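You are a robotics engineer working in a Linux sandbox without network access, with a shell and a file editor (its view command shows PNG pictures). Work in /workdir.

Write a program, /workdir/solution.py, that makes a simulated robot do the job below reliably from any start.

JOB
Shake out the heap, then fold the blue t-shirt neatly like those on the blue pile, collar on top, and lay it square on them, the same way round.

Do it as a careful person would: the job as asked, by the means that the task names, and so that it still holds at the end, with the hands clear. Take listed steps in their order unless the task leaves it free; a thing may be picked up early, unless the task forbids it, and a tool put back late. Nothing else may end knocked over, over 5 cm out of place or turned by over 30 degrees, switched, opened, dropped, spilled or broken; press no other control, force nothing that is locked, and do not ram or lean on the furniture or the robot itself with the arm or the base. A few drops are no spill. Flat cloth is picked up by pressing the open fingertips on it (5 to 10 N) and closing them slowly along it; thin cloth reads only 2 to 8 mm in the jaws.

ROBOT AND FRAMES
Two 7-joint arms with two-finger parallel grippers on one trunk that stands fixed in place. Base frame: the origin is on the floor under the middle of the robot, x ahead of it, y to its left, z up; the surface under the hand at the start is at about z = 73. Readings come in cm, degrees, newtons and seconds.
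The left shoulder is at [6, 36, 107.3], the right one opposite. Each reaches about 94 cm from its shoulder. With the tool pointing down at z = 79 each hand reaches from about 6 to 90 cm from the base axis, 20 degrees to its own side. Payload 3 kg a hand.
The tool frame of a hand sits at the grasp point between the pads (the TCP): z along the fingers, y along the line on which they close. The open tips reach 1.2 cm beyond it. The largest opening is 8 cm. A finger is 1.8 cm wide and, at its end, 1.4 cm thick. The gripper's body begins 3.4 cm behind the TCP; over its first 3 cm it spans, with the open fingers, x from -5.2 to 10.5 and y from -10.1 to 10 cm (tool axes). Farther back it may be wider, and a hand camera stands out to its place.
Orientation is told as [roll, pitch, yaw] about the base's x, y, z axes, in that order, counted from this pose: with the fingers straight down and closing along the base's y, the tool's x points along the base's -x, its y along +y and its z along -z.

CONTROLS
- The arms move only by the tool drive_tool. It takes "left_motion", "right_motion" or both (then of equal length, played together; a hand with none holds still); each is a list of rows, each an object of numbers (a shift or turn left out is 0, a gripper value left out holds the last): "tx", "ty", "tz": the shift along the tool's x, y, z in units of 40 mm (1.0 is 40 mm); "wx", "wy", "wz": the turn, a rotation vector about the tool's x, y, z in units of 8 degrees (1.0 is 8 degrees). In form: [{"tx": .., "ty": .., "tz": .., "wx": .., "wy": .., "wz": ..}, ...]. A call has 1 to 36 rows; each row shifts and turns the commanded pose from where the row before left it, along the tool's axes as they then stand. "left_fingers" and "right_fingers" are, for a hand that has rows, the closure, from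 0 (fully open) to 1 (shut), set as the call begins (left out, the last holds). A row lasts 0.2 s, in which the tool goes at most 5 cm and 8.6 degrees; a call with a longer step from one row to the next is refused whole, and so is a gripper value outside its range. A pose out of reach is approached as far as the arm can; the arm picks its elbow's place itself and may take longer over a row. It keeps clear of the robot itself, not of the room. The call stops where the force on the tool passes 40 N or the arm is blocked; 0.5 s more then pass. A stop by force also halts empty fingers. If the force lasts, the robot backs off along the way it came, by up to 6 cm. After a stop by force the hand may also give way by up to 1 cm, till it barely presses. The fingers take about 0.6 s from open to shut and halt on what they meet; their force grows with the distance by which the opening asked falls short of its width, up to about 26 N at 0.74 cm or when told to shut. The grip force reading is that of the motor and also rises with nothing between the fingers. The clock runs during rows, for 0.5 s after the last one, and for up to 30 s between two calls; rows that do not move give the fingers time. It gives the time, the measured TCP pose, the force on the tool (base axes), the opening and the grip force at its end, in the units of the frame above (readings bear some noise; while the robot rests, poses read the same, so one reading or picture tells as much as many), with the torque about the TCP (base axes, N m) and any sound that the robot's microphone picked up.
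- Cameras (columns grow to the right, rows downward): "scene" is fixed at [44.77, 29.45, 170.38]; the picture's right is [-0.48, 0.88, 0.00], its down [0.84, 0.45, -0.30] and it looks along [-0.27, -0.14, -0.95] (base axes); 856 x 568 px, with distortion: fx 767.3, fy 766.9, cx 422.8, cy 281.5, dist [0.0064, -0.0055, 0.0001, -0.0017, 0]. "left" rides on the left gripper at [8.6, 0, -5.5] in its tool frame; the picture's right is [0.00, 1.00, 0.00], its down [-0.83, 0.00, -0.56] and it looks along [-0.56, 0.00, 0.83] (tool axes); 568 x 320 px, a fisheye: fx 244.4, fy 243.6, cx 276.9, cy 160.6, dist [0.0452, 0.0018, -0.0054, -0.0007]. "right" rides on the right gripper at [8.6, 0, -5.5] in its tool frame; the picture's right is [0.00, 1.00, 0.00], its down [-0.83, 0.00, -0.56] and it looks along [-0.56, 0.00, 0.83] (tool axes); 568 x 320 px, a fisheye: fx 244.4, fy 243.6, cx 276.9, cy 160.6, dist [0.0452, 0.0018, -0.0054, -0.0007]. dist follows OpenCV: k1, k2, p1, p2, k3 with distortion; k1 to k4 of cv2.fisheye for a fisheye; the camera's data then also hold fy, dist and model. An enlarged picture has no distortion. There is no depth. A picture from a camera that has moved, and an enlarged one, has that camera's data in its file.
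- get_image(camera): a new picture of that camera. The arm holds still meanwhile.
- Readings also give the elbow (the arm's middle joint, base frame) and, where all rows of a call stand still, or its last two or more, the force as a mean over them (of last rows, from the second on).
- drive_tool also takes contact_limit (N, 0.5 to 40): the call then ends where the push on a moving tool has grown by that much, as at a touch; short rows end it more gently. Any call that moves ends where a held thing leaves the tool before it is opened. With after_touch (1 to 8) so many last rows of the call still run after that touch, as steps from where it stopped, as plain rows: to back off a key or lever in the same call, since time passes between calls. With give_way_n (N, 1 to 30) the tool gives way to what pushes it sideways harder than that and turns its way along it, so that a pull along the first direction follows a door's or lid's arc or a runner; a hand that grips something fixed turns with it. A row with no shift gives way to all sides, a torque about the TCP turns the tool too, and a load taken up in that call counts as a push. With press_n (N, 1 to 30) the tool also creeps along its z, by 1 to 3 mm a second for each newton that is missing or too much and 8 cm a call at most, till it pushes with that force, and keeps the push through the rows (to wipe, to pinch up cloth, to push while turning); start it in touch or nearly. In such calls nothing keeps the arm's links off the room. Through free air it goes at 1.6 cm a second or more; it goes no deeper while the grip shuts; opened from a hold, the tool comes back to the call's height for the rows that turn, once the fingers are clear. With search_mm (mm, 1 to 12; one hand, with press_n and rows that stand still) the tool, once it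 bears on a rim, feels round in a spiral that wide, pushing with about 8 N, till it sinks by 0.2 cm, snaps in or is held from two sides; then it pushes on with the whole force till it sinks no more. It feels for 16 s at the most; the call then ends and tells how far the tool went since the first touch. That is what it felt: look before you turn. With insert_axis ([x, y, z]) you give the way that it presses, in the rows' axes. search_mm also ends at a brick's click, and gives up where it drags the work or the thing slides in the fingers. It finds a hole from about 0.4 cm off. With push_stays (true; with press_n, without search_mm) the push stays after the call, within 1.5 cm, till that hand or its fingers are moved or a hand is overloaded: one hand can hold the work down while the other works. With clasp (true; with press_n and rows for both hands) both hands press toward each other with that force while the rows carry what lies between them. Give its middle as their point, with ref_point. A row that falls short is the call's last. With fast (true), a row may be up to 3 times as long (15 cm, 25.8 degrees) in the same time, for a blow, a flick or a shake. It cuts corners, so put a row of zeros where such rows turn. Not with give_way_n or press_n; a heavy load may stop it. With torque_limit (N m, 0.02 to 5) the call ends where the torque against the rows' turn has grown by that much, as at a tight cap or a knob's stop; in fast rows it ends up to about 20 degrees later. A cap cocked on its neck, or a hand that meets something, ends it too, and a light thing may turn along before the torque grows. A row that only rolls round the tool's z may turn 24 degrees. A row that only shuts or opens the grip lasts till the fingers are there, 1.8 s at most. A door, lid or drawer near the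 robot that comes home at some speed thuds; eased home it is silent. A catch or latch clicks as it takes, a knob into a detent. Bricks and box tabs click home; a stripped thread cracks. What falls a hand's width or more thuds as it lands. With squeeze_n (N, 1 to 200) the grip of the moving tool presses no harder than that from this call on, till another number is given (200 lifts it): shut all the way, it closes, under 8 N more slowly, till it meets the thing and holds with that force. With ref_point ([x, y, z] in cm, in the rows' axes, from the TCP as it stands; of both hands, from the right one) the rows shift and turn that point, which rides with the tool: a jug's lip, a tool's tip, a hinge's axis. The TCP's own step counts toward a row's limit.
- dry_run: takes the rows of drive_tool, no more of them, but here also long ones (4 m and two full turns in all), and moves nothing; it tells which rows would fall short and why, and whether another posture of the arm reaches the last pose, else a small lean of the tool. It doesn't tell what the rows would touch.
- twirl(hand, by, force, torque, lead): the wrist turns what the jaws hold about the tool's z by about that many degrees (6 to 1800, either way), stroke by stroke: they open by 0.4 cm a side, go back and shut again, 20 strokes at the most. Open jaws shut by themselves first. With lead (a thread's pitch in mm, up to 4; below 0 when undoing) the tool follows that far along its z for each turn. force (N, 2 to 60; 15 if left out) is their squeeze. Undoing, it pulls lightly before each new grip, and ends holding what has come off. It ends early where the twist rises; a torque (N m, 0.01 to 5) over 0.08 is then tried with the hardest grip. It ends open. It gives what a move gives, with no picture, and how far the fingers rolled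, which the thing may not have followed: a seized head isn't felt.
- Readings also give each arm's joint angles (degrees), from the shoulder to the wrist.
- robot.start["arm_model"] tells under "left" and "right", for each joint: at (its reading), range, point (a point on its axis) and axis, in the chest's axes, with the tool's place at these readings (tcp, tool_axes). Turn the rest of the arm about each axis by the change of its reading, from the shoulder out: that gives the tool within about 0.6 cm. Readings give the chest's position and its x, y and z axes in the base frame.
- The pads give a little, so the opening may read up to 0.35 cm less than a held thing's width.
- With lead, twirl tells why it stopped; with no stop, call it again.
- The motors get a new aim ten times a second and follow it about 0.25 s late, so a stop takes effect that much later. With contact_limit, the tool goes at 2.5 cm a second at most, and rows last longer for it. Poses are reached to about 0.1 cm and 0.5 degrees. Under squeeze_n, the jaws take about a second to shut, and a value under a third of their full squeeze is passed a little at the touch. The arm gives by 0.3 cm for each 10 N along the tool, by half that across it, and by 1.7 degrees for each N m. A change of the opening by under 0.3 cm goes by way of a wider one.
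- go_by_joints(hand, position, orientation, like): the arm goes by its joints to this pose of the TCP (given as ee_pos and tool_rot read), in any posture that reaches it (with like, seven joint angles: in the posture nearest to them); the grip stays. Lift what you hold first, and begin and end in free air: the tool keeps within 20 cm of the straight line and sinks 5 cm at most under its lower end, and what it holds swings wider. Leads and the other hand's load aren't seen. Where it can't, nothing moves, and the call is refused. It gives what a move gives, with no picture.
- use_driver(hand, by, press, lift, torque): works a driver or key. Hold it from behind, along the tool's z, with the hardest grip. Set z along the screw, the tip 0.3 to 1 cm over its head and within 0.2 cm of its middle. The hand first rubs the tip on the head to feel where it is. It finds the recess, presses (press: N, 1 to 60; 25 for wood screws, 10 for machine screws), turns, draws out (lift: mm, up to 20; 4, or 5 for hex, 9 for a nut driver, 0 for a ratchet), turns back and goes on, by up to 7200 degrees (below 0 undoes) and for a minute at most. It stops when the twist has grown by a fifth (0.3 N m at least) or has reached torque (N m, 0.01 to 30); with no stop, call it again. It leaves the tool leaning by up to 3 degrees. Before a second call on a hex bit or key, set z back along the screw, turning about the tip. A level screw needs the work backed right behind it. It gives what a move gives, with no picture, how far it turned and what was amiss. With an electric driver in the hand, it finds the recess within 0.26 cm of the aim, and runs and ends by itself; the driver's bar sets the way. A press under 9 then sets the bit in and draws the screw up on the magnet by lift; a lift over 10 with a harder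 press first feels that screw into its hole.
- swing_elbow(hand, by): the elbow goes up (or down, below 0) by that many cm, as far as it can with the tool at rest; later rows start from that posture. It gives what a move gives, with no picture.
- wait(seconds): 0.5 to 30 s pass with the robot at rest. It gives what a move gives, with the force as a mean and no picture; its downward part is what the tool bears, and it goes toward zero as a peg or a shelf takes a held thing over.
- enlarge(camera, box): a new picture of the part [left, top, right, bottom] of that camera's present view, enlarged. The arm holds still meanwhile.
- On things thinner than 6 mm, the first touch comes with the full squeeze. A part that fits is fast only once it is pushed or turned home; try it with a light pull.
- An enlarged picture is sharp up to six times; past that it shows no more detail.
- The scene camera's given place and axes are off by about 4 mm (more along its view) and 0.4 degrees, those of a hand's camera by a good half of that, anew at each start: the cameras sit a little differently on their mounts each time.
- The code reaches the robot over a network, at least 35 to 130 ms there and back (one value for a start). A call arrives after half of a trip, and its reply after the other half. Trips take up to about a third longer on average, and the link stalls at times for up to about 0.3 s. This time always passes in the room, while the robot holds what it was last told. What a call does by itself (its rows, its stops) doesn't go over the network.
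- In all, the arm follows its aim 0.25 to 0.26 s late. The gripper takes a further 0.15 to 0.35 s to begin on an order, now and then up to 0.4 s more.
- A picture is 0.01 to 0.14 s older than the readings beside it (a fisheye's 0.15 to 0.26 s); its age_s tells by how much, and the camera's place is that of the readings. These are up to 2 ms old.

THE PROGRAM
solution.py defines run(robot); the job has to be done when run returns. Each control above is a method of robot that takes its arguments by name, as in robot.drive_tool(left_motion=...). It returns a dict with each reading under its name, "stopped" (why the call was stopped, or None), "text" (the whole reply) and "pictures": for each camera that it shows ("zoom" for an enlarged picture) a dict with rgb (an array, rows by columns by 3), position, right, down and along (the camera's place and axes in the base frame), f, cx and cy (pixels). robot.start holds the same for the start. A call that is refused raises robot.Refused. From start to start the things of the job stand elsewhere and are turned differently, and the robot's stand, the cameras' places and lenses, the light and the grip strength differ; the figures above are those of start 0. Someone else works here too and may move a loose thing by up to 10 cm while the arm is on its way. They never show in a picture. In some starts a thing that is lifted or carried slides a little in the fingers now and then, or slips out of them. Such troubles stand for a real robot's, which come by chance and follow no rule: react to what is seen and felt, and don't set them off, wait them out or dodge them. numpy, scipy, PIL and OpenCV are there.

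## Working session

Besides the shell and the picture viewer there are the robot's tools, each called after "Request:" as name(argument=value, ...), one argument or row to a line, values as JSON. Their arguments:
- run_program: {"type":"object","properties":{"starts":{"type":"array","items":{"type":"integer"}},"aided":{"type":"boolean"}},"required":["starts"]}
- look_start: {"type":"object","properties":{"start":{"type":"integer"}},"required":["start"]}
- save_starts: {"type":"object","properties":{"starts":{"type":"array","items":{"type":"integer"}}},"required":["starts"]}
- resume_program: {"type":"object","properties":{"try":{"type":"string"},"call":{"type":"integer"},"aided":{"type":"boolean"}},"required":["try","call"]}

Start 0 reads:
clock: 0.0
left_ee_pos: [37.41, 55.78, 101.01]
left_tool_rot: [0.0, 0.0, 0.0]
left_ft_force: [-0.5, -0.3, 0.4]
left_torque: [0.01, 0.01, -0.02]
left_width: 7.99
left_gripper_force: 0.1
left_joint angles: [-35.0, -26.7, 2.9, 155.3, 1.6, 51.4, -33.5]
left_elbow: [0.51, 31.7, 139.37]
right_ee_pos: [54.98, 9.89, 100.72]
right_tool_rot: [0.0, 0.0, 0.0]
right_ft_force: [0.1, 0.4, -0.3]
right_torque: [-0.02, 0.01, -0.01]
right_width: 8.02
right_gripper_force: 0.1
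right_joint angles: [40.3, 24.7, 3.3, 94.0, -1.6, 61.4, 44.1]
right_elbow: [21.76, -22.21, 132.67]
chest position: [0.01, 0.02, 107.29]
chest axes: [[1.0, 0.0, 0.0], [0.0, 1.0, 0.0], [0.0, 0.0, 1.0]]
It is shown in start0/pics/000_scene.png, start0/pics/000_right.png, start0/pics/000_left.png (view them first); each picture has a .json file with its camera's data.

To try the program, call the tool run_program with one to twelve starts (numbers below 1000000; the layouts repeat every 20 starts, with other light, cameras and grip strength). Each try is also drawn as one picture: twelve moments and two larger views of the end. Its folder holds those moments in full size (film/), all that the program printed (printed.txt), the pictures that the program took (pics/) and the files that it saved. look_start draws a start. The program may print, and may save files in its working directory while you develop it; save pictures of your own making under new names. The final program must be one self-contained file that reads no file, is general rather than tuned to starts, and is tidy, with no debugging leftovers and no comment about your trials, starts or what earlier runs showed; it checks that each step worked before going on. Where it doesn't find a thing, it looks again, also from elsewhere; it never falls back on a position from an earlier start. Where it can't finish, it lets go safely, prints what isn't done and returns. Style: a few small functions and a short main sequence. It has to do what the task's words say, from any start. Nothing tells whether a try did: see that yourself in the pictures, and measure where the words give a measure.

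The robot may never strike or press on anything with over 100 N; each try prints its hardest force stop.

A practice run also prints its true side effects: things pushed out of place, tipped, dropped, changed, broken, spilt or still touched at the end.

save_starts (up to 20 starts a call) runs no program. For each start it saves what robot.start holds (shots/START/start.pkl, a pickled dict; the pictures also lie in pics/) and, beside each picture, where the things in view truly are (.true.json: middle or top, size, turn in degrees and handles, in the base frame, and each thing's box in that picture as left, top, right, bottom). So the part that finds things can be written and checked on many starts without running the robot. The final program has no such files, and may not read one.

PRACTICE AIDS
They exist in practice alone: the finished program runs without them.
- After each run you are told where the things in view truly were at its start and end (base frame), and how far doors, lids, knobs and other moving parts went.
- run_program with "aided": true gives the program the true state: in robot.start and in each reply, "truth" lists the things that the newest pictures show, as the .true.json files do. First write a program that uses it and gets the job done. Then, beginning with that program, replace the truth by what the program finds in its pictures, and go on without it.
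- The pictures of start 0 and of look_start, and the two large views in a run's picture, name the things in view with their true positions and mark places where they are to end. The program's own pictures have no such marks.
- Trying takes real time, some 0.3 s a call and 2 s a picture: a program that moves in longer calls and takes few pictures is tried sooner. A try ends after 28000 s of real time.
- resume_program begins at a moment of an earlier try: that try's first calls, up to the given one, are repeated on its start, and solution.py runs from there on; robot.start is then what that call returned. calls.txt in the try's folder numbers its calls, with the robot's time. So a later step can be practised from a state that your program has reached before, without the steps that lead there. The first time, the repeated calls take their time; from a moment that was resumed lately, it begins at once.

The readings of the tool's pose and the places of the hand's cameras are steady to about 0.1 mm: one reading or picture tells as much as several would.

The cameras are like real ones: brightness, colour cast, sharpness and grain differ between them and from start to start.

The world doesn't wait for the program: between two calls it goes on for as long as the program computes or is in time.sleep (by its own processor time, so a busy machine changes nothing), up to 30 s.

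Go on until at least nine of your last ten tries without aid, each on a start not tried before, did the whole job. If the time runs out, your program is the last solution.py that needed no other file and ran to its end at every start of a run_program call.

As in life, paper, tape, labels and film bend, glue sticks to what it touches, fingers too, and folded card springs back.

```bash
cd /workdir; ls -laR . | head -50; cat start0/pics/*.json; nproc; free -g; python3 -c "import sys; print(sys.version)"; pip list 2>/dev/null
```

```text
.:
total 16
drwxr-xr-x  4 agent agent 4096 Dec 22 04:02 .
drwxr-xr-x 22 root  root  4096 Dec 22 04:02 ..
drwxr-xr-x  2 agent agent 4096 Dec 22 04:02 pics
drwxr-xr-x  3 agent agent 4096 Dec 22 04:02 start0

./pics:
total 8
drwxr-xr-x 2 agent agent 4096 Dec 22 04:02 .
drwxr-xr-x 4 agent agent 4096 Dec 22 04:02 ..

./start0:
total 12
drwxr-xr-x 3 agent agent 4096 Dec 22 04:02 .
drwxr-xr-x 4 agent agent 4096 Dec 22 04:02 ..
drwxr-xr-x 2 agent agent 4096 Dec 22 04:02 pics

./start0/pics:
total 976
drwxr-xr-x 2 agent agent   4096 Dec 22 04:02 .
drwxr-xr-x 3 agent agent   4096 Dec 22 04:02 ..
-rw-r--r-- 1 agent agent    269 Jan  1  1970 000_left.json
-rw-r--r-- 1 agent agent 216917 Jan  1  1970 000_left.png
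-rw-r--r-- 1 agent agent    269 Jan  1  1970 000_right.json
-rw-r--r-- 1 agent agent 214602 Jan  1  1970 000_right.png
-rw-r--r-- 1 agent agent    273 Jan  1  1970 000_scene.json
-rw-r--r-- 1 agent agent 543411 Jan  1  1970 000_scene.png
{"position": [28.84, 55.77, 106.48], "right": [-0.001, 1.0, 0.0005], "down": [0.8262, 0.0006, 0.5634], "along": [0.5634, 0.0011, -0.8262], "f": 244.4, "cx": 276.9, "cy": 160.6, "fy": 243.6, "dist": [0.0452, 0.0018, -0.0054, -0.0007], "model": "fisheye", "age_s": 0.191}{"position": [46.37, 9.82, 106.19], "right": [-0.0011, 1.0, 0.0004], "down": [0.8262, 0.0007, 0.5634], "along": [0.5634, 0.0009, -0.8262], "f": 244.4, "cx": 276.9, "cy": 160.6, "fy": 243.6, "dist": [0.0452, 0.0018, -0.0054, -0.0007], "model": "fisheye", "age_s": 0.213}{"position": [44.77, 29.45, 170.38], "right": [-0.4761, 0.8794, 0.0], "down": [0.8382, 0.4538, -0.3024], "along": [-0.266, -0.144, -0.9532], "f": 767.3, "cx": 422.8, "cy": 281.5, "fy": 766.9, "dist": [0.0064, -0.0055, 0.0001, -0.0017, 0], "model": "radial", "age_s": 0.034}2
               total        used        free      shared  buff/cache   available
Mem:               3           0           3           0           0           3
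Swap:              0           0           0
3.13.15 (main, Aug  5 2026, 12:25:43) [GCC 15.3.0]
```

View /workdir/start0/pics/000_scene.png

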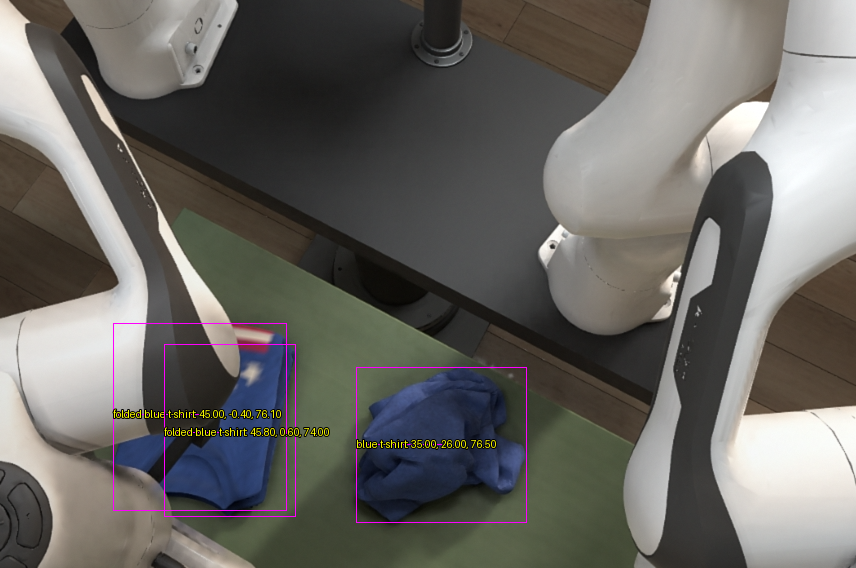

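View /workdir/start0/pics/000_right.png

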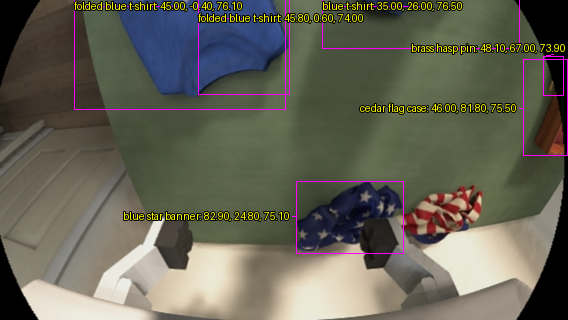

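View /workdir/start0/pics/000_left.png

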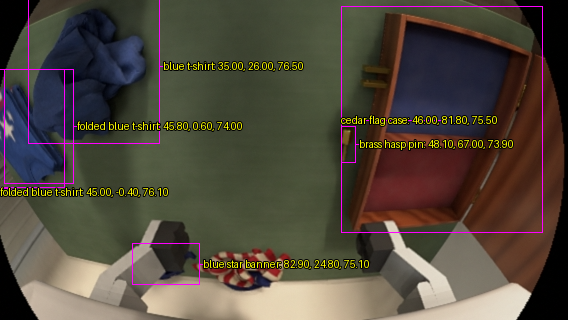

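Request:
save_starts(
  starts=[0,1,2,3,4,5,6,7,8,9,10,11,12,13,14,15,16,17,18,19],
)

```text
shots/0: start.pkl, pics/000_scene.true.json, pics/000_right.true.json, pics/000_left.true.json
shots/1: start.pkl, pics/000_scene.true.json, pics/000_right.true.json, pics/000_left.true.json
shots/2: start.pkl, pics/000_scene.true.json, pics/000_right.true.json, pics/000_left.true.json
shots/3: start.pkl, pics/000_scene.true.json, pics/000_right.true.json, pics/000_left.true.json
shots/4: start.pkl, pics/000_scene.true.json, pics/000_right.true.json, pics/000_left.true.json
shots/5: start.pkl, pics/000_scene.true.json, pics/000_right.true.json, pics/000_left.true.json
shots/6: start.pkl, pics/000_scene.true.json, pics/000_right.true.json, pics/000_left.true.json
shots/7: start.pkl, pics/000_scene.true.json, pics/000_right.true.json, pics/000_left.true.json
shots/8: start.pkl, pics/000_scene.true.json, pics/000_right.true.json, pics/000_left.true.json
shots/9: start.pkl, pics/000_scene.true.json, pics/000_right.true.json, pics/000_left.true.json
shots/10: start.pkl, pics/000_scene.true.json, pics/000_right.true.json, pics/000_left.true.json
shots/11: start.pkl, pics/000_scene.true.json, pics/000_right.true.json, pics/000_left.true.json
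shots/12: start.pkl, pics/000_scene.true.json, pics/000_right.true.json, pics/000_left.true.json
shots/13: start.pkl, pics/000_scene.true.json, pics/000_right.true.json, pics/000_left.true.json
shots/14: start.pkl, pics/000_scene.true.json, pics/000_right.true.json, pics/000_left.true.json
shots/15: start.pkl, pics/000_scene.true.json, pics/000_right.true.json, pics/000_left.true.json
shots/16: start.pkl, pics/000_scene.true.json, pics/000_right.true.json, pics/000_left.true.json
shots/17: start.pkl, pics/000_scene.true.json, pics/000_right.true.json, pics/000_left.true.json
shots/18: start.pkl, pics/000_scene.true.json, pics/000_right.true.json, pics/000_left.true.json
shots/19: start.pkl, pics/000_scene.true.json, pics/000_right.true.json, pics/000_left.true.json
```

```bash
cd /workdir; ls -R shots/0; cat shots/0/pics/*.true.json; python3 -c "
import pickle
d=pickle.load(open('shots/0/start.pkl','rb'))
for k,v in d.items():
    if k=='pictures':
        for c,p in v.items(): print(c,{a:(b if a!='rgb' else b.shape) for a,b in p.items()})
    else: print(k,repr(v))
"; python3 -c "import numpy,scipy,cv2,PIL;print(numpy.__version__,scipy.__version__,cv2.__version__,PIL.__version__)"; python3 -c "import matplotlib"; python3 -c "import mujoco"; which gcc g++ cc
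```

```text
shots/0:
pics
start.pkl

shots/0/pics:
000_left.json
000_left.png
000_left.true.json
000_right.json
000_right.png
000_right.true.json
000_scene.json
000_scene.png
000_scene.true.json
{"time_s": 0.0, "things": [{"name": "blue t-shirt", "centre": [35.0, 26.0, 76.5], "corners": [[24.6, 29.1, 73.2], [35.0, 17.0, 73.7], [45.4, 26.4, 73.7], [34.7, 37.1, 74.3]], "top_z": 84.1, "own_corners": [[34.3, 21.8, 73.1], [32.3, 26.9, 73.2], [34.3, 37.0, 73.2], [40.7, 22.2, 73.1]], "lies_open": 0.18, "neck": [34.8, 28.0, 79.5], "box": [28, -9, 159, 143]}, {"name": "folded blue t-shirt", "centre": [45.0, -0.4, 76.1], "size": [18.9, 22.9, 2.1], "yaw": -70.0, "tilt": 0, "foot_top_z": [75.1, 77.2], "box": [-13, 69, 64, 187]}, {"name": "folded blue t-shirt", "centre": [45.8, 0.6, 74.0], "size": [18.9, 22.9, 2.1], "yaw": -73.0, "tilt": 0, "foot_top_z": [72.8, 75.2], "box": [4, 69, 73, 183]}, {"name": "brass hasp pin", "centre": [48.1, 67.0, 73.9], "size": [2.0, 1.7, 6.2], "yaw": -90.0, "tilt": 90, "foot_top_z": [73.0, 74.7], "box": [341, 126, 355, 162]}, {"name": "cedar flag case", "centre": [46.0, 81.8, 75.5], "size": [29.4, 37.0, 5.0], "yaw": -90.0, "tilt": 0, "foot_top_z": [73.0, 78.0], "box": [341, 6, 542, 232]}, {"name": "blue star banner", "centre": [82.9, 24.8, 75.1], "corners": [[74.0, 24.7, 73.9], [92.1, 14.3, 73.7], [93.8, 19.5, 73.9], [80.5, 35.9, 73.1]], "top_z": 79.4, "own_corners": [[81.7, 33.5, 73.1], [74.0, 24.7, 73.9], [91.1, 19.5, 73.1], [81.6, 32.8, 74.2]], "lies_open": 0.25, "box": [132, 243, 199, 284]}]}{"time_s": 0.0, "things": [{"name": "blue t-shirt", "centre": [35.0, 26.0, 76.5], "corners": [[24.6, 29.1, 73.2], [35.0, 17.0, 73.7], [45.4, 26.4, 73.7], [34.7, 37.1, 74.3]], "top_z": 84.1, "own_corners": [[34.3, 21.8, 73.1], [32.3, 26.9, 73.2], [34.3, 37.0, 73.2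], [40.7, 22.2, 73.1]], "lies_open": 0.18, "neck": [34.8, 28.0, 79.5], "box": [322, -127, 519, 48]}, {"name": "folded blue t-shirt", "centre": [45.0, -0.4, 76.1], "size": [18.9, 22.9, 2.1], "yaw": -70.0, "tilt": 0, "foot_top_z": [75.1, 77.2], "box": [74, -101, 285, 109]}, {"name": "folded blue t-shirt", "centre": [45.8, 0.6, 74.0], "size": [18.9, 22.9, 2.1], "yaw": -73.0, "tilt": 0, "foot_top_z": [72.8, 75.2], "box": [198, -91, 289, 94]}, {"name": "brass hasp pin", "centre": [48.1, 67.0, 73.9], "size": [2.0, 1.7, 6.2], "yaw": -90.0, "tilt": 90, "foot_top_z": [73.0, 74.7], "box": [543, 56, 563, 95]}, {"name": "cedar flag case", "centre": [46.0, 81.8, 75.5], "size": [29.4, 37.0, 5.0], "yaw": -90.0, "tilt": 0, "foot_top_z": [73.0, 78.0], "box": [523, 59, 567, 155]}, {"name": "blue star banner", "centre": [82.9, 24.8, 75.1], "corners": [[74.0, 24.7, 73.9], [92.1, 14.3, 73.7], [93.8, 19.5, 73.9], [80.5, 35.9, 73.1]], "top_z": 79.4, "own_corners": [[81.7, 33.5, 73.1], [74.0, 24.7, 73.9], [91.1, 19.5, 73.1], [81.6, 32.8, 74.2]], "lies_open": 0.25, "box": [296, 181, 403, 253]}]}{"time_s": 0.0, "things": [{"name": "blue t-shirt", "centre": [35.0, 26.0, 76.5], "corners": [[24.6, 29.1, 73.2], [35.0, 17.0, 73.7], [45.4, 26.4, 73.7], [34.7, 37.1, 74.3]], "top_z": 84.1, "own_corners": [[34.3, 21.8, 73.1], [32.3, 26.9, 73.2], [34.3, 37.0, 73.2], [40.7, 22.2, 73.1]], "lies_open": 0.18, "neck": [34.8, 28.0, 79.5], "box": [356, 367, 526, 522]}, {"name": "folded blue t-shirt", "centre": [45.0, -0.4, 76.1], "size": [18.9, 22.9, 2.1], "yaw": -70.0, "tilt": 0, "foot_top_z": [75.1, 77.2], "box": [113, 323, 286, 510]}, {"name": "folded blue t-shirt", "centre": [45.8, 0.6, 74.0], "size": [18.9, 22.9, 2.1], "yaw": -73.0, "tilt": 0, "foot_top_z": [72.8, 75.2], "box": [164, 344, 295, 516]}, {"name":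 "brass hasp pin", "centre": [48.1, 67.0, 73.9], "size": [2.0, 1.7, 6.2], "yaw": -90.0, "tilt": 90, "foot_top_z": [73.0, 74.7]}, {"name": "cedar flag case", "centre": [46.0, 81.8, 75.5], "size": [29.4, 37.0, 5.0], "yaw": -90.0, "tilt": 0, "foot_top_z": [73.0, 78.0]}, {"name": "blue star banner", "centre": [82.9, 24.8, 75.1], "corners": [[74.0, 24.7, 73.9], [92.1, 14.3, 73.7], [93.8, 19.5, 73.9], [80.5, 35.9, 73.1]], "top_z": 79.4, "own_corners": [[81.7, 33.5, 73.1], [74.0, 24.7, 73.9], [91.1, 19.5, 73.1], [81.6, 32.8, 74.2]], "lies_open": 0.25}]}stopped None
text 'clock: 0.0\nleft_ee_pos: [37.41, 55.78, 101.01]\nleft_tool_rot: [0.0, 0.0, 0.0]\nleft_ft_force: [-0.5, -0.3, 0.4]\nleft_torque: [0.01, 0.01, -0.02]\nleft_width: 7.99\nleft_gripper_force: 0.1\nleft_joint angles: [-35.0, -26.7, 2.9, 155.3, 1.6, 51.4, -33.5]\nleft_elbow: [0.51, 31.7, 139.37]\nright_ee_pos: [54.98, 9.89, 100.72]\nright_tool_rot: [0.0, 0.0, 0.0]\nright_ft_force: [0.1, 0.4, -0.3]\nright_torque: [-0.02, 0.01, -0.01]\nright_width: 8.02\nright_gripper_force: 0.1\nright_joint angles: [40.3, 24.7, 3.3, 94.0, -1.6, 61.4, 44.1]\nright_elbow: [21.76, -22.21, 132.67]\nchest position: [0.01, 0.02, 107.29]\nchest axes: [[1.0, 0.0, 0.0], [0.0, 1.0, 0.0], [0.0, 0.0, 1.0]]'
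clock 0.0
left_ee_pos [37.41, 55.78, 101.01]
left_tool_rot [0.0, 0.0, 0.0]
left_ft_force [-0.5, -0.3, 0.4]
left_torque [0.01, 0.01, -0.02]
left_width 7.99
left_gripper_force 0.1
left_joint angles [-35.0, -26.7, 2.9, 155.3, 1.6, 51.4, -33.5]
left_elbow [0.51, 31.7, 139.37]
right_ee_pos [54.98, 9.89, 100.72]
right_tool_rot [0.0, 0.0, 0.0]
right_ft_force [0.1, 0.4, -0.3]
right_torque [-0.02, 0.01, -0.01]
right_width 8.02
right_gripper_force 0.1
right_joint angles [40.3, 24.7, 3.3, 94.0, -1.6, 61.4, 44.1]
right_elbow [21.76, -22.21, 132.67]
chest position [0.01, 0.02, 107.29]
chest axes [[1.0, 0.0, 0.0], [0.0, 1.0, 0.0], [0.0, 0.0, 1.0]]
scene {'position': array([ 44.77,  29.45, 170.38]), 'right': array([-0.4761,  0.8794,  0.    ]), 'down': array([ 0.8382,  0.4538, -0.3024]), 'along': array([-0.266 , -0.144 , -0.9532]), 'f': 767.3, 'cx': 422.8, 'cy': 281.5, 'fy': 766.9, 'dist': array([ 0.0064, -0.0055,  0.0001, -0.0017,  0.    ]), 'model': 'radial', 'age_s': 0.034, 'rgb': (568, 856, 3)}
right {'position': array([ 46.37,   9.82, 106.19]), 'right': array([-1.1e-03,  1.0e+00,  4.0e-04]), 'down': array([8.262e-01, 7.000e-04, 5.634e-01]), 'along': array([ 0.5634,  0.0009, -0.8262]), 'f': 244.4, 'cx': 276.9, 'cy': 160.6, 'fy': 243.6, 'dist': array([ 0.0452,  0.0018, -0.0054, -0.0007]), 'model': 'fisheye', 'age_s': 0.213, 'rgb': (320, 568, 3)}
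left {'position': array([ 28.84,  55.77, 106.48]), 'right': array([-1.e-03,  1.e+00,  5.e-04]), 'down': array([8.262e-01, 6.000e-04, 5.634e-01]), 'along': array([ 0.5634,  0.0011, -0.8262]), 'f': 244.4, 'cx': 276.9, 'cy': 160.6, 'fy': 243.6, 'dist': array([ 0.0452,  0.0018, -0.0054, -0.0007]), 'model': 'fisheye', 'age_s': 0.191, 'rgb': (320, 568, 3)}
arm_model {'left': {'at': [-35.03, -26.71, 2.86, 155.3, 1.65, 51.4, -33.49], 'range': [[-164.0, 164.0], [-99.0, 99.0], [-164.0, 164.0], [6.0, 174.0], [-164.0, 164.0], [-33.0, 179.0], [-209.0, 119.0]], 'point': [[6.0, 36.0, 0.0], [6.0, 36.0, 0.0], [-5.63, 27.85, 28.23], [0.63, 31.73, 31.93], [30.08, 50.94, 14.41], [30.08, 50.94, 14.41], [37.42, 55.79, 3.71]], 'axis': [[0.0, 0.0, -1.0], [-0.5739, 0.8189, 0.0], [0.3681, 0.258, -0.8933], [-0.5367, 0.8435, 0.0225], [-0.6517, -0.4312, 0.624], [-0.5519, 0.8339, 0.0], [0.0001, 0.0001, 1.0]], 'slides': [False, False, False, False, False, False, False], 'tcp': [37.42, 55.79, -6.29], 'tool_axes': [[-1.0, 0.0, 0.0001], [0.0, 1.0, -0.0001], [-0.0001, -0.0001, -1.0]]}, 'right': {'at': [40.33, 24.68, 3.29, 94.01, -1.56, 61.35, 44.06], 'range': [[-164.0, 164.0], [-99.0, 99.0], [-164.0, 164.0], [6.0, 174.0], [-164.0, 164.0], [-33.0, 179.0], [-209.0, 119.0]], 'point': [[6.0, -36.0, 0.0], [6.0, -36.0, 0.0], [16.06, -27.46, 28.71], [21.46, -22.26, 25.28], [48.67, 3.77, 14.11], [48.67, 3.77, 14.11], [54.99, 9.89, 3.41]], 'axis': [[0.0, 0.0, 1.0], [-0.6472, 0.7623, 0.0], [0.3183, 0.2702, 0.9087], [-0.6858, 0.7274, 0.0239], [0.6306, 0.6104, -0.4793], [-0.6955, 0.7185, 0.0], [0.0001, 0.0001, -1.0]], 'slides': [False, False, False, False, False, False, False], 'tcp': [54.99, 9.89, -6.59], 'tool_axes': [[-1.0, -0.0001, -0.0001], [-0.0001, 1.0, 0.0001], [0.0001, 0.0001, -1.0]]}}
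2.3.5 1.16.1 4.12.0 12.3.0Traceback (most recent call last):
  File "<string>", line 1, in <module>
    import matplotlib
ModuleNotFoundError: No module named 'matplotlib'
which: no gcc in (/usr/local/sbin:/usr/local/bin:/usr/sbin:/usr/bin:/sbin:/bin)
which: no g++ in (/usr/local/sbin:/usr/local/bin:/usr/sbin:/usr/bin:/sbin:/bin)
which: no cc in (/usr/local/sbin:/usr/local/bin:/usr/sbin:/usr/bin:/sbin:/bin)
```

```bash
cd /workdir; mkdir -p dev; cat > dev/ov.py <<'E'
import pickle,json,numpy as np,cv2
for g in range(5):
    rows=[]
    for s in range(g*4,g*4+4):
        d=pickle.load(open(f'shots/{s}/start.pkl','rb'))
        ims=[cv2.resize(d['pictures'][c]['rgb'],(w,320),interpolation=cv2.INTER_AREA) for c,w in(('scene',482),('right',568),('left',568))]
        im=np.hstack(ims).copy()
        cv2.putText(im,str(s),(5,25),0,1,(255,255,0),2)
        rows.append(im)
    cv2.imwrite(f'dev/ov{g}.png',np.vstack(rows)[:,:,::-1])
for s in range(20):
    d=pickle.load(open(f'shots/{s}/start.pkl','rb'))
    p=d['pictures']['scene']
    print('START',s,d['left_ee_pos'],d['right_ee_pos'],d['chest position'],p['position'],p['along'],p['right'],p['f'])
    seen=set()
    for c in('scene','left','right'):
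        for t in json.load(open(f'shots/{s}/pics/000_{c}.true.json'))['things']:
            k=(t['name'],tuple(t.get('centre',[])))
            if k in seen: continue
            seen.add(k)
            print('    ',t['name'],t.get('centre'),t.get('size',''),t.get('yaw',''),t.get('top_z',''),t.get('lies_open',''))
E
python3 dev/ov.py
```

```text
START 0 [37.41, 55.78, 101.01] [54.98, 9.89, 100.72] [0.01, 0.02, 107.29] [ 44.77  29.45 170.38] [-0.266  -0.144  -0.9532] [-0.4761  0.8794  0.    ] 767.3
     blue t-shirt [35.0, 26.0, 76.5]   84.1 0.18
     folded blue t-shirt [45.0, -0.4, 76.1] [18.9, 22.9, 2.1] -70.0  
     folded blue t-shirt [45.8, 0.6, 74.0] [18.9, 22.9, 2.1] -73.0  
     brass hasp pin [48.1, 67.0, 73.9] [2.0, 1.7, 6.2] -90.0  
     cedar flag case [46.0, 81.8, 75.5] [29.4, 37.0, 5.0] -90.0  
     blue star banner [82.9, 24.8, 75.1]   79.4 0.25
START 1 [34.84, 40.96, 104.96] [52.85, 1.28, 100.72] [-0.0, 0.01, 107.28] [ 26.73  19.1  166.44] [-0.0152  0.027  -0.9995] [0.     0.9996 0.027 ] 767.3
     blue t-shirt [35.0, 28.0, 76.5]   84.1 0.18
     folded blue t-shirt [47.2, 5.3, 76.1] [18.9, 22.9, 2.1] -93.0  
     folded blue t-shirt [48.2, 5.3, 74.0] [18.9, 22.9, 2.1] -96.0  
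     brass hasp pin [48.1, 67.0, 73.9] [2.0, 1.7, 6.2] -90.0  
START 2 [41.31, 47.43, 110.41] [52.34, 2.89, 109.35] [0.01, 0.02, 107.3] [ 12.34  31.16 168.21] [ 0.3396 -0.2668 -0.9019] [-0.6178 -0.7863  0.    ] 767.3
     blue t-shirt [35.0, 28.0, 76.5]   84.1 0.18
     folded blue t-shirt [48.4, 3.7, 76.1] [18.9, 22.9, 2.1] -99.0  
     folded blue t-shirt [49.4, 3.4, 74.0] [18.9, 22.9, 2.1] -102.0  
     brass hasp pin [48.1, 67.0, 73.9] [2.0, 1.7, 6.2] -90.0  
START 3 [41.35, 52.95, 103.59] [48.15, 5.84, 101.84] [0.0, 0.01, 107.32] [ 36.73  33.18 168.5 ] [-0.1648 -0.2093 -0.9639] [-0.7857  0.6186  0.    ] 767.3
     blue t-shirt [35.0, 26.0, 76.5]   84.1 0.18
     folded blue t-shirt [46.9, -1.6, 76.1] [18.9, 22.9, 2.1] -88.0  
     folded blue t-shirt [47.9, -1.2, 74.0] [18.9, 22.9, 2.1] -91.0  
     brass hasp pin [48.1, 67.0, 73.9] [2.0, 1.7, 6.2] -90.0  
     cedar flag case [46.0, 81.8, 75.5] [29.4, 37.0, 5.0] -90.0  
START 4 [43.53, 53.0, 101.98] [40.55, 6.33, 109.28] [0.0, 0.0, 107.3] [  1.03  22.54 163.18] [ 0.4277 -0.0786 -0.9005] [-0.1806 -0.9836  0.    ] 767.3
     blue t-shirt [35.0, 26.0, 76.5]   84.1 0.18
     brass hasp pin [48.1, 67.0, 73.9] [2.0, 1.7, 6.2] -90.0  
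     folded blue t-shirt [54.0, -2.7, 76.1] [18.9, 22.9, 2.1] -88.0  
     folded blue t-shirt [55.0, -2.3, 74.0] [18.9, 22.9, 2.1] -91.0  
     cedar flag case [46.0, 81.8, 75.5] [29.4, 37.0, 5.0] -90.0  
START 5 [37.08, 42.19, 106.08] [53.05, 2.88, 109.57] [0.0, 0.01, 107.29] [ 13.92  27.88 167.63] [ 0.3084 -0.2627 -0.9143] [-0.6484 -0.7613  0.    ] 767.3
     blue t-shirt [34.6, 25.4, 76.3]   84.5 0.2
     folded blue t-shirt [43.6, -0.3, 76.1] [18.9, 22.9, 2.1] -70.0  
     folded blue t-shirt [44.5, 0.6, 74.0] [18.9, 22.9, 2.1] -73.0  
     brass hasp pin [48.1, 67.0, 73.9] [2.0, 1.7, 6.2] -90.0  
START 6 [48.01, 49.83, 106.49] [48.11, 6.31, 101.37] [-0.0, -0.01, 107.3] [ 21.4   17.7  167.55] [ 0.0623  0.0165 -0.9979] [ 0.2554 -0.9668  0.    ] 767.3
     blue t-shirt [35.0, 26.0, 76.5]   84.1 0.18
     folded blue t-shirt [52.0, -1.6, 76.1] [18.9, 22.9, 2.1] -64.0  
     folded blue t-shirt [52.7, -1.0, 74.0] [18.9, 22.9, 2.1] -67.0  
     brass hasp pin [48.1, 67.0, 73.9] [2.0, 1.7, 6.2] -90.0  
START 7 [41.08, 51.46, 101.52] [47.92, 7.63, 104.26] [-0.02, -0.01, 107.32] [  2.66  23.84 162.28] [ 0.4292 -0.1174 -0.8956] [-0.2638 -0.9646  0.    ] 767.3
     blue t-shirt [34.6, 25.3, 76.3]   84.5 0.2
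     folded blue t-shirt [41.2, 0.3, 76.1] [18.9, 22.9, 2.1] -102.0  
     folded blue t-shirt [42.2, 0.1, 74.0] [18.9, 22.9, 2.1] -104.0  
     brass hasp pin [48.1, 67.0, 73.9] [2.0, 1.7, 6.2] -90.0  
     cedar flag case [46.0, 81.8, 75.5] [29.4, 37.0, 5.0] -90.0  
START 8 [34.33, 51.61, 107.77] [54.39, 2.6, 109.21] [0.0, -0.01, 107.29] [ 18.24  31.16 171.72] [ 0.2366 -0.2944 -0.9259] [-0.7796 -0.6263  0.    ] 767.3
     blue t-shirt [35.0, 28.1, 76.5]   84.1 0.18
     folded blue t-shirt [42.3, 2.3, 76.1] [18.9, 22.9, 2.1] -75.0  
     folded blue t-shirt [43.3, 3.6, 74.0] [18.9, 22.9, 2.1] -77.0  
     brass hasp pin [48.1, 67.0, 73.9] [2.0, 1.7, 6.2] -90.0  
START 9 [42.49, 45.26, 108.7] [40.7, 5.39, 107.42] [0.02, 0.01, 107.3] [ 37.06  22.24 166.52] [-0.1823 -0.0223 -0.983 ] [-0.1212  0.9926  0.    ] 767.3
     blue t-shirt [35.0, 28.1, 76.5]   84.1 0.18
     folded blue t-shirt [45.6, 2.1, 76.1] [18.9, 22.9, 2.1] -71.0  
     folded blue t-shirt [46.5, 3.1, 74.0] [18.9, 22.9, 2.1] -74.0  
     brass hasp pin [48.1, 67.0, 73.9] [2.0, 1.7, 6.2] -90.0  
START 10 [39.33, 57.18, 101.32] [51.78, 3.07, 102.75] [0.01, -0.0, 107.3] [  2.18  30.5  166.45] [ 0.4389 -0.2445 -0.8646] [-0.4867 -0.8736  0.    ] 767.3
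     blue t-shirt [34.6, 25.3, 76.3]   84.5 0.2
     folded blue t-shirt [45.8, 2.1, 76.1] [18.9, 22.9, 2.1] -85.0  
     folded blue t-shirt [47.0, 2.8, 74.0] [18.9, 22.9, 2.1] -88.0  
     brass hasp pin [48.1, 67.0, 73.9] [2.0, 1.7, 6.2] -90.0  
     cedar flag case [46.0, 81.8, 75.5] [29.4, 37.0, 5.0] -90.0  
     cedar case lid [45.9, 99.4, 91.3]    
START 11 [35.14, 47.91, 105.73] [47.99, 7.24, 103.86] [-0.01, -0.01, 107.32] [ 11.2   32.04 163.99] [ 0.2953 -0.2976 -0.9079] [-0.7098 -0.7044  0.    ] 767.3
     blue t-shirt [34.6, 25.3, 76.3]   84.5 0.2
     folded blue t-shirt [46.5, -3.7, 76.1] [18.9, 22.9, 2.1] -97.0  
     folded blue t-shirt [47.5, -4.0, 74.0] [18.9, 22.9, 2.1] -99.0  
     brass hasp pin [48.1, 67.0, 73.9] [2.0, 1.7, 6.2] -90.0  
START 12 [38.28, 54.79, 108.82] [56.83, 3.71, 104.77] [0.01, -0.01, 107.3] [ 54.09  22.92 170.96] [-0.3567 -0.0209 -0.934 ] [-0.0585  0.9983  0.    ] 767.3
     blue t-shirt [35.4, 28.7, 76.3]   84.5 0.19
     folded blue t-shirt [50.6, 1.2, 76.1] [18.9, 22.9, 2.1] -88.0  
     folded blue t-shirt [51.6, 1.7, 74.0] [18.9, 22.9, 2.1] -90.0  
     brass hasp pin [48.1, 67.0, 73.9] [2.0, 1.7, 6.2] -90.0  
     blue star banner [82.9, 24.8, 75.1]   79.4 0.25
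START 13 [44.37, 50.44, 100.22] [48.18, 5.57, 102.64] [-0.02, -0.01, 107.31] [  8.61  21.69 163.61] [ 0.3504 -0.0349 -0.9359] [-0.0992 -0.9951  0.    ] 767.3
     blue t-shirt [35.4, 28.7, 76.3]   84.5 0.19
     folded blue t-shirt [47.9, 1.9, 76.1] [18.9, 22.9, 2.1] -97.0  
     folded blue t-shirt [48.8, 1.5, 74.0] [18.9, 22.9, 2.1] -100.0  
     brass hasp pin [48.1, 67.0, 73.9] [2.0, 1.7, 6.2] -90.0  
     cedar flag case [46.0, 81.8, 75.5] [29.4, 37.0, 5.0] -90.0  
START 14 [41.2, 50.13, 102.41] [48.05, 6.63, 102.14] [0.01, 0.01, 107.29] [ 13.07  27.66 164.71] [ 0.3078 -0.178  -0.9347] [-0.5007 -0.8656  0.    ] 767.3
     blue t-shirt [35.0, 28.0, 76.5]   84.1 0.18
     folded blue t-shirt [51.4, 0.5, 76.1] [18.9, 22.9, 2.1] -87.0  
     folded blue t-shirt [52.5, 1.1, 74.0] [18.9, 22.9, 2.1] -90.0  
     brass hasp pin [48.1, 67.0, 73.9] [2.0, 1.7, 6.2] -90.0  
     cedar flag case [46.0, 81.8, 75.5] [29.4, 37.0, 5.0] -90.0  
START 15 [38.65, 46.33, 110.43] [48.49, 1.59, 102.94] [-0.0, 0.01, 107.29] [ 42.92  32.31 166.93] [-0.2509 -0.1921 -0.9488] [-0.6079  0.794   0.    ] 767.3
     blue t-shirt [35.0, 26.0, 76.5]   84.1 0.18
     folded blue t-shirt [40.8, -0.3, 76.1] [18.9, 22.9, 2.1] -97.0  
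     folded blue t-shirt [41.8, -0.7, 74.0] [18.9, 22.9, 2.1] -100.0  
     brass hasp pin [48.1, 67.0, 73.9] [2.0, 1.7, 6.2] -90.0  
START 16 [37.21, 55.94, 103.49] [51.65, 0.81, 105.1] [0.0, -0.01, 107.29] [ 19.62  26.99 172.35] [ 0.2216 -0.2311 -0.9474] [-0.7219 -0.692   0.    ] 767.3
     blue t-shirt [35.0, 28.0, 76.5]   84.1 0.18
     folded blue t-shirt [42.3, -3.3, 76.1] [18.9, 22.9, 2.1] -94.0  
     folded blue t-shirt [43.3, -3.4, 74.0] [18.9, 22.9, 2.1] -97.0  
     brass hasp pin [48.1, 67.0, 73.9] [2.0, 1.7, 6.2] -90.0  
     cedar flag case [46.0, 81.8, 75.5] [29.4, 37.0, 5.0] -90.0  
START 17 [42.48, 52.7, 102.41] [50.44, 9.48, 103.98] [0.02, 0.02, 107.31] [ 18.92  32.67 167.34] [ 0.1573 -0.282  -0.9464] [-0.8734 -0.487   0.    ] 767.3
     blue t-shirt [35.0, 26.0, 76.5]   84.1 0.18
     folded blue t-shirt [46.1, 3.4, 76.1] [18.9, 22.9, 2.1] -64.0  
     folded blue t-shirt [46.8, 4.0, 74.0] [18.9, 22.9, 2.1] -66.0  
     brass hasp pin [48.1, 67.0, 73.9] [2.0, 1.7, 6.2] -90.0  
     cedar flag case [46.0, 81.8, 75.5] [29.4, 37.0, 5.0] -90.0  
START 18 [45.54, 52.52, 103.59] [58.61, 2.09, 105.96] [-0.01, 0.01, 107.3] [  5.95  27.62 168.27] [ 0.419  -0.2046 -0.8847] [-0.4388 -0.8986  0.    ] 767.3
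     blue t-shirt [35.0, 26.0, 76.5]   84.1 0.18
     folded blue t-shirt [44.4, 3.5, 76.1] [18.9, 22.9, 2.1] -69.0  
     brass hasp pin [48.1, 67.0, 73.9] [2.0, 1.7, 6.2] -90.0  
     folded blue t-shirt [45.2, 4.4, 74.0] [18.9, 22.9, 2.1] -71.0  
     cedar flag case [46.0, 81.8, 75.5] [29.4, 37.0, 5.0] -90.0  
START 19 [36.23, 41.78, 102.21] [40.87, 3.97, 109.16] [0.01, 0.0, 107.3] [ 30.56  30.26 165.77] [-0.076  -0.1623 -0.9838] [-0.9056  0.4241  0.    ] 767.3
     blue t-shirt [35.0, 28.1, 76.5]   84.1 0.18
     folded blue t-shirt [51.2, -1.5, 76.1] [18.9, 22.9, 2.1] -110.0  
     folded blue t-shirt [52.1, -1.2, 74.0] [18.9, 22.9, 2.1] -112.0  
     brass hasp pin [48.1, 67.0, 73.9] [2.0, 1.7, 6.2] -90.0  
```

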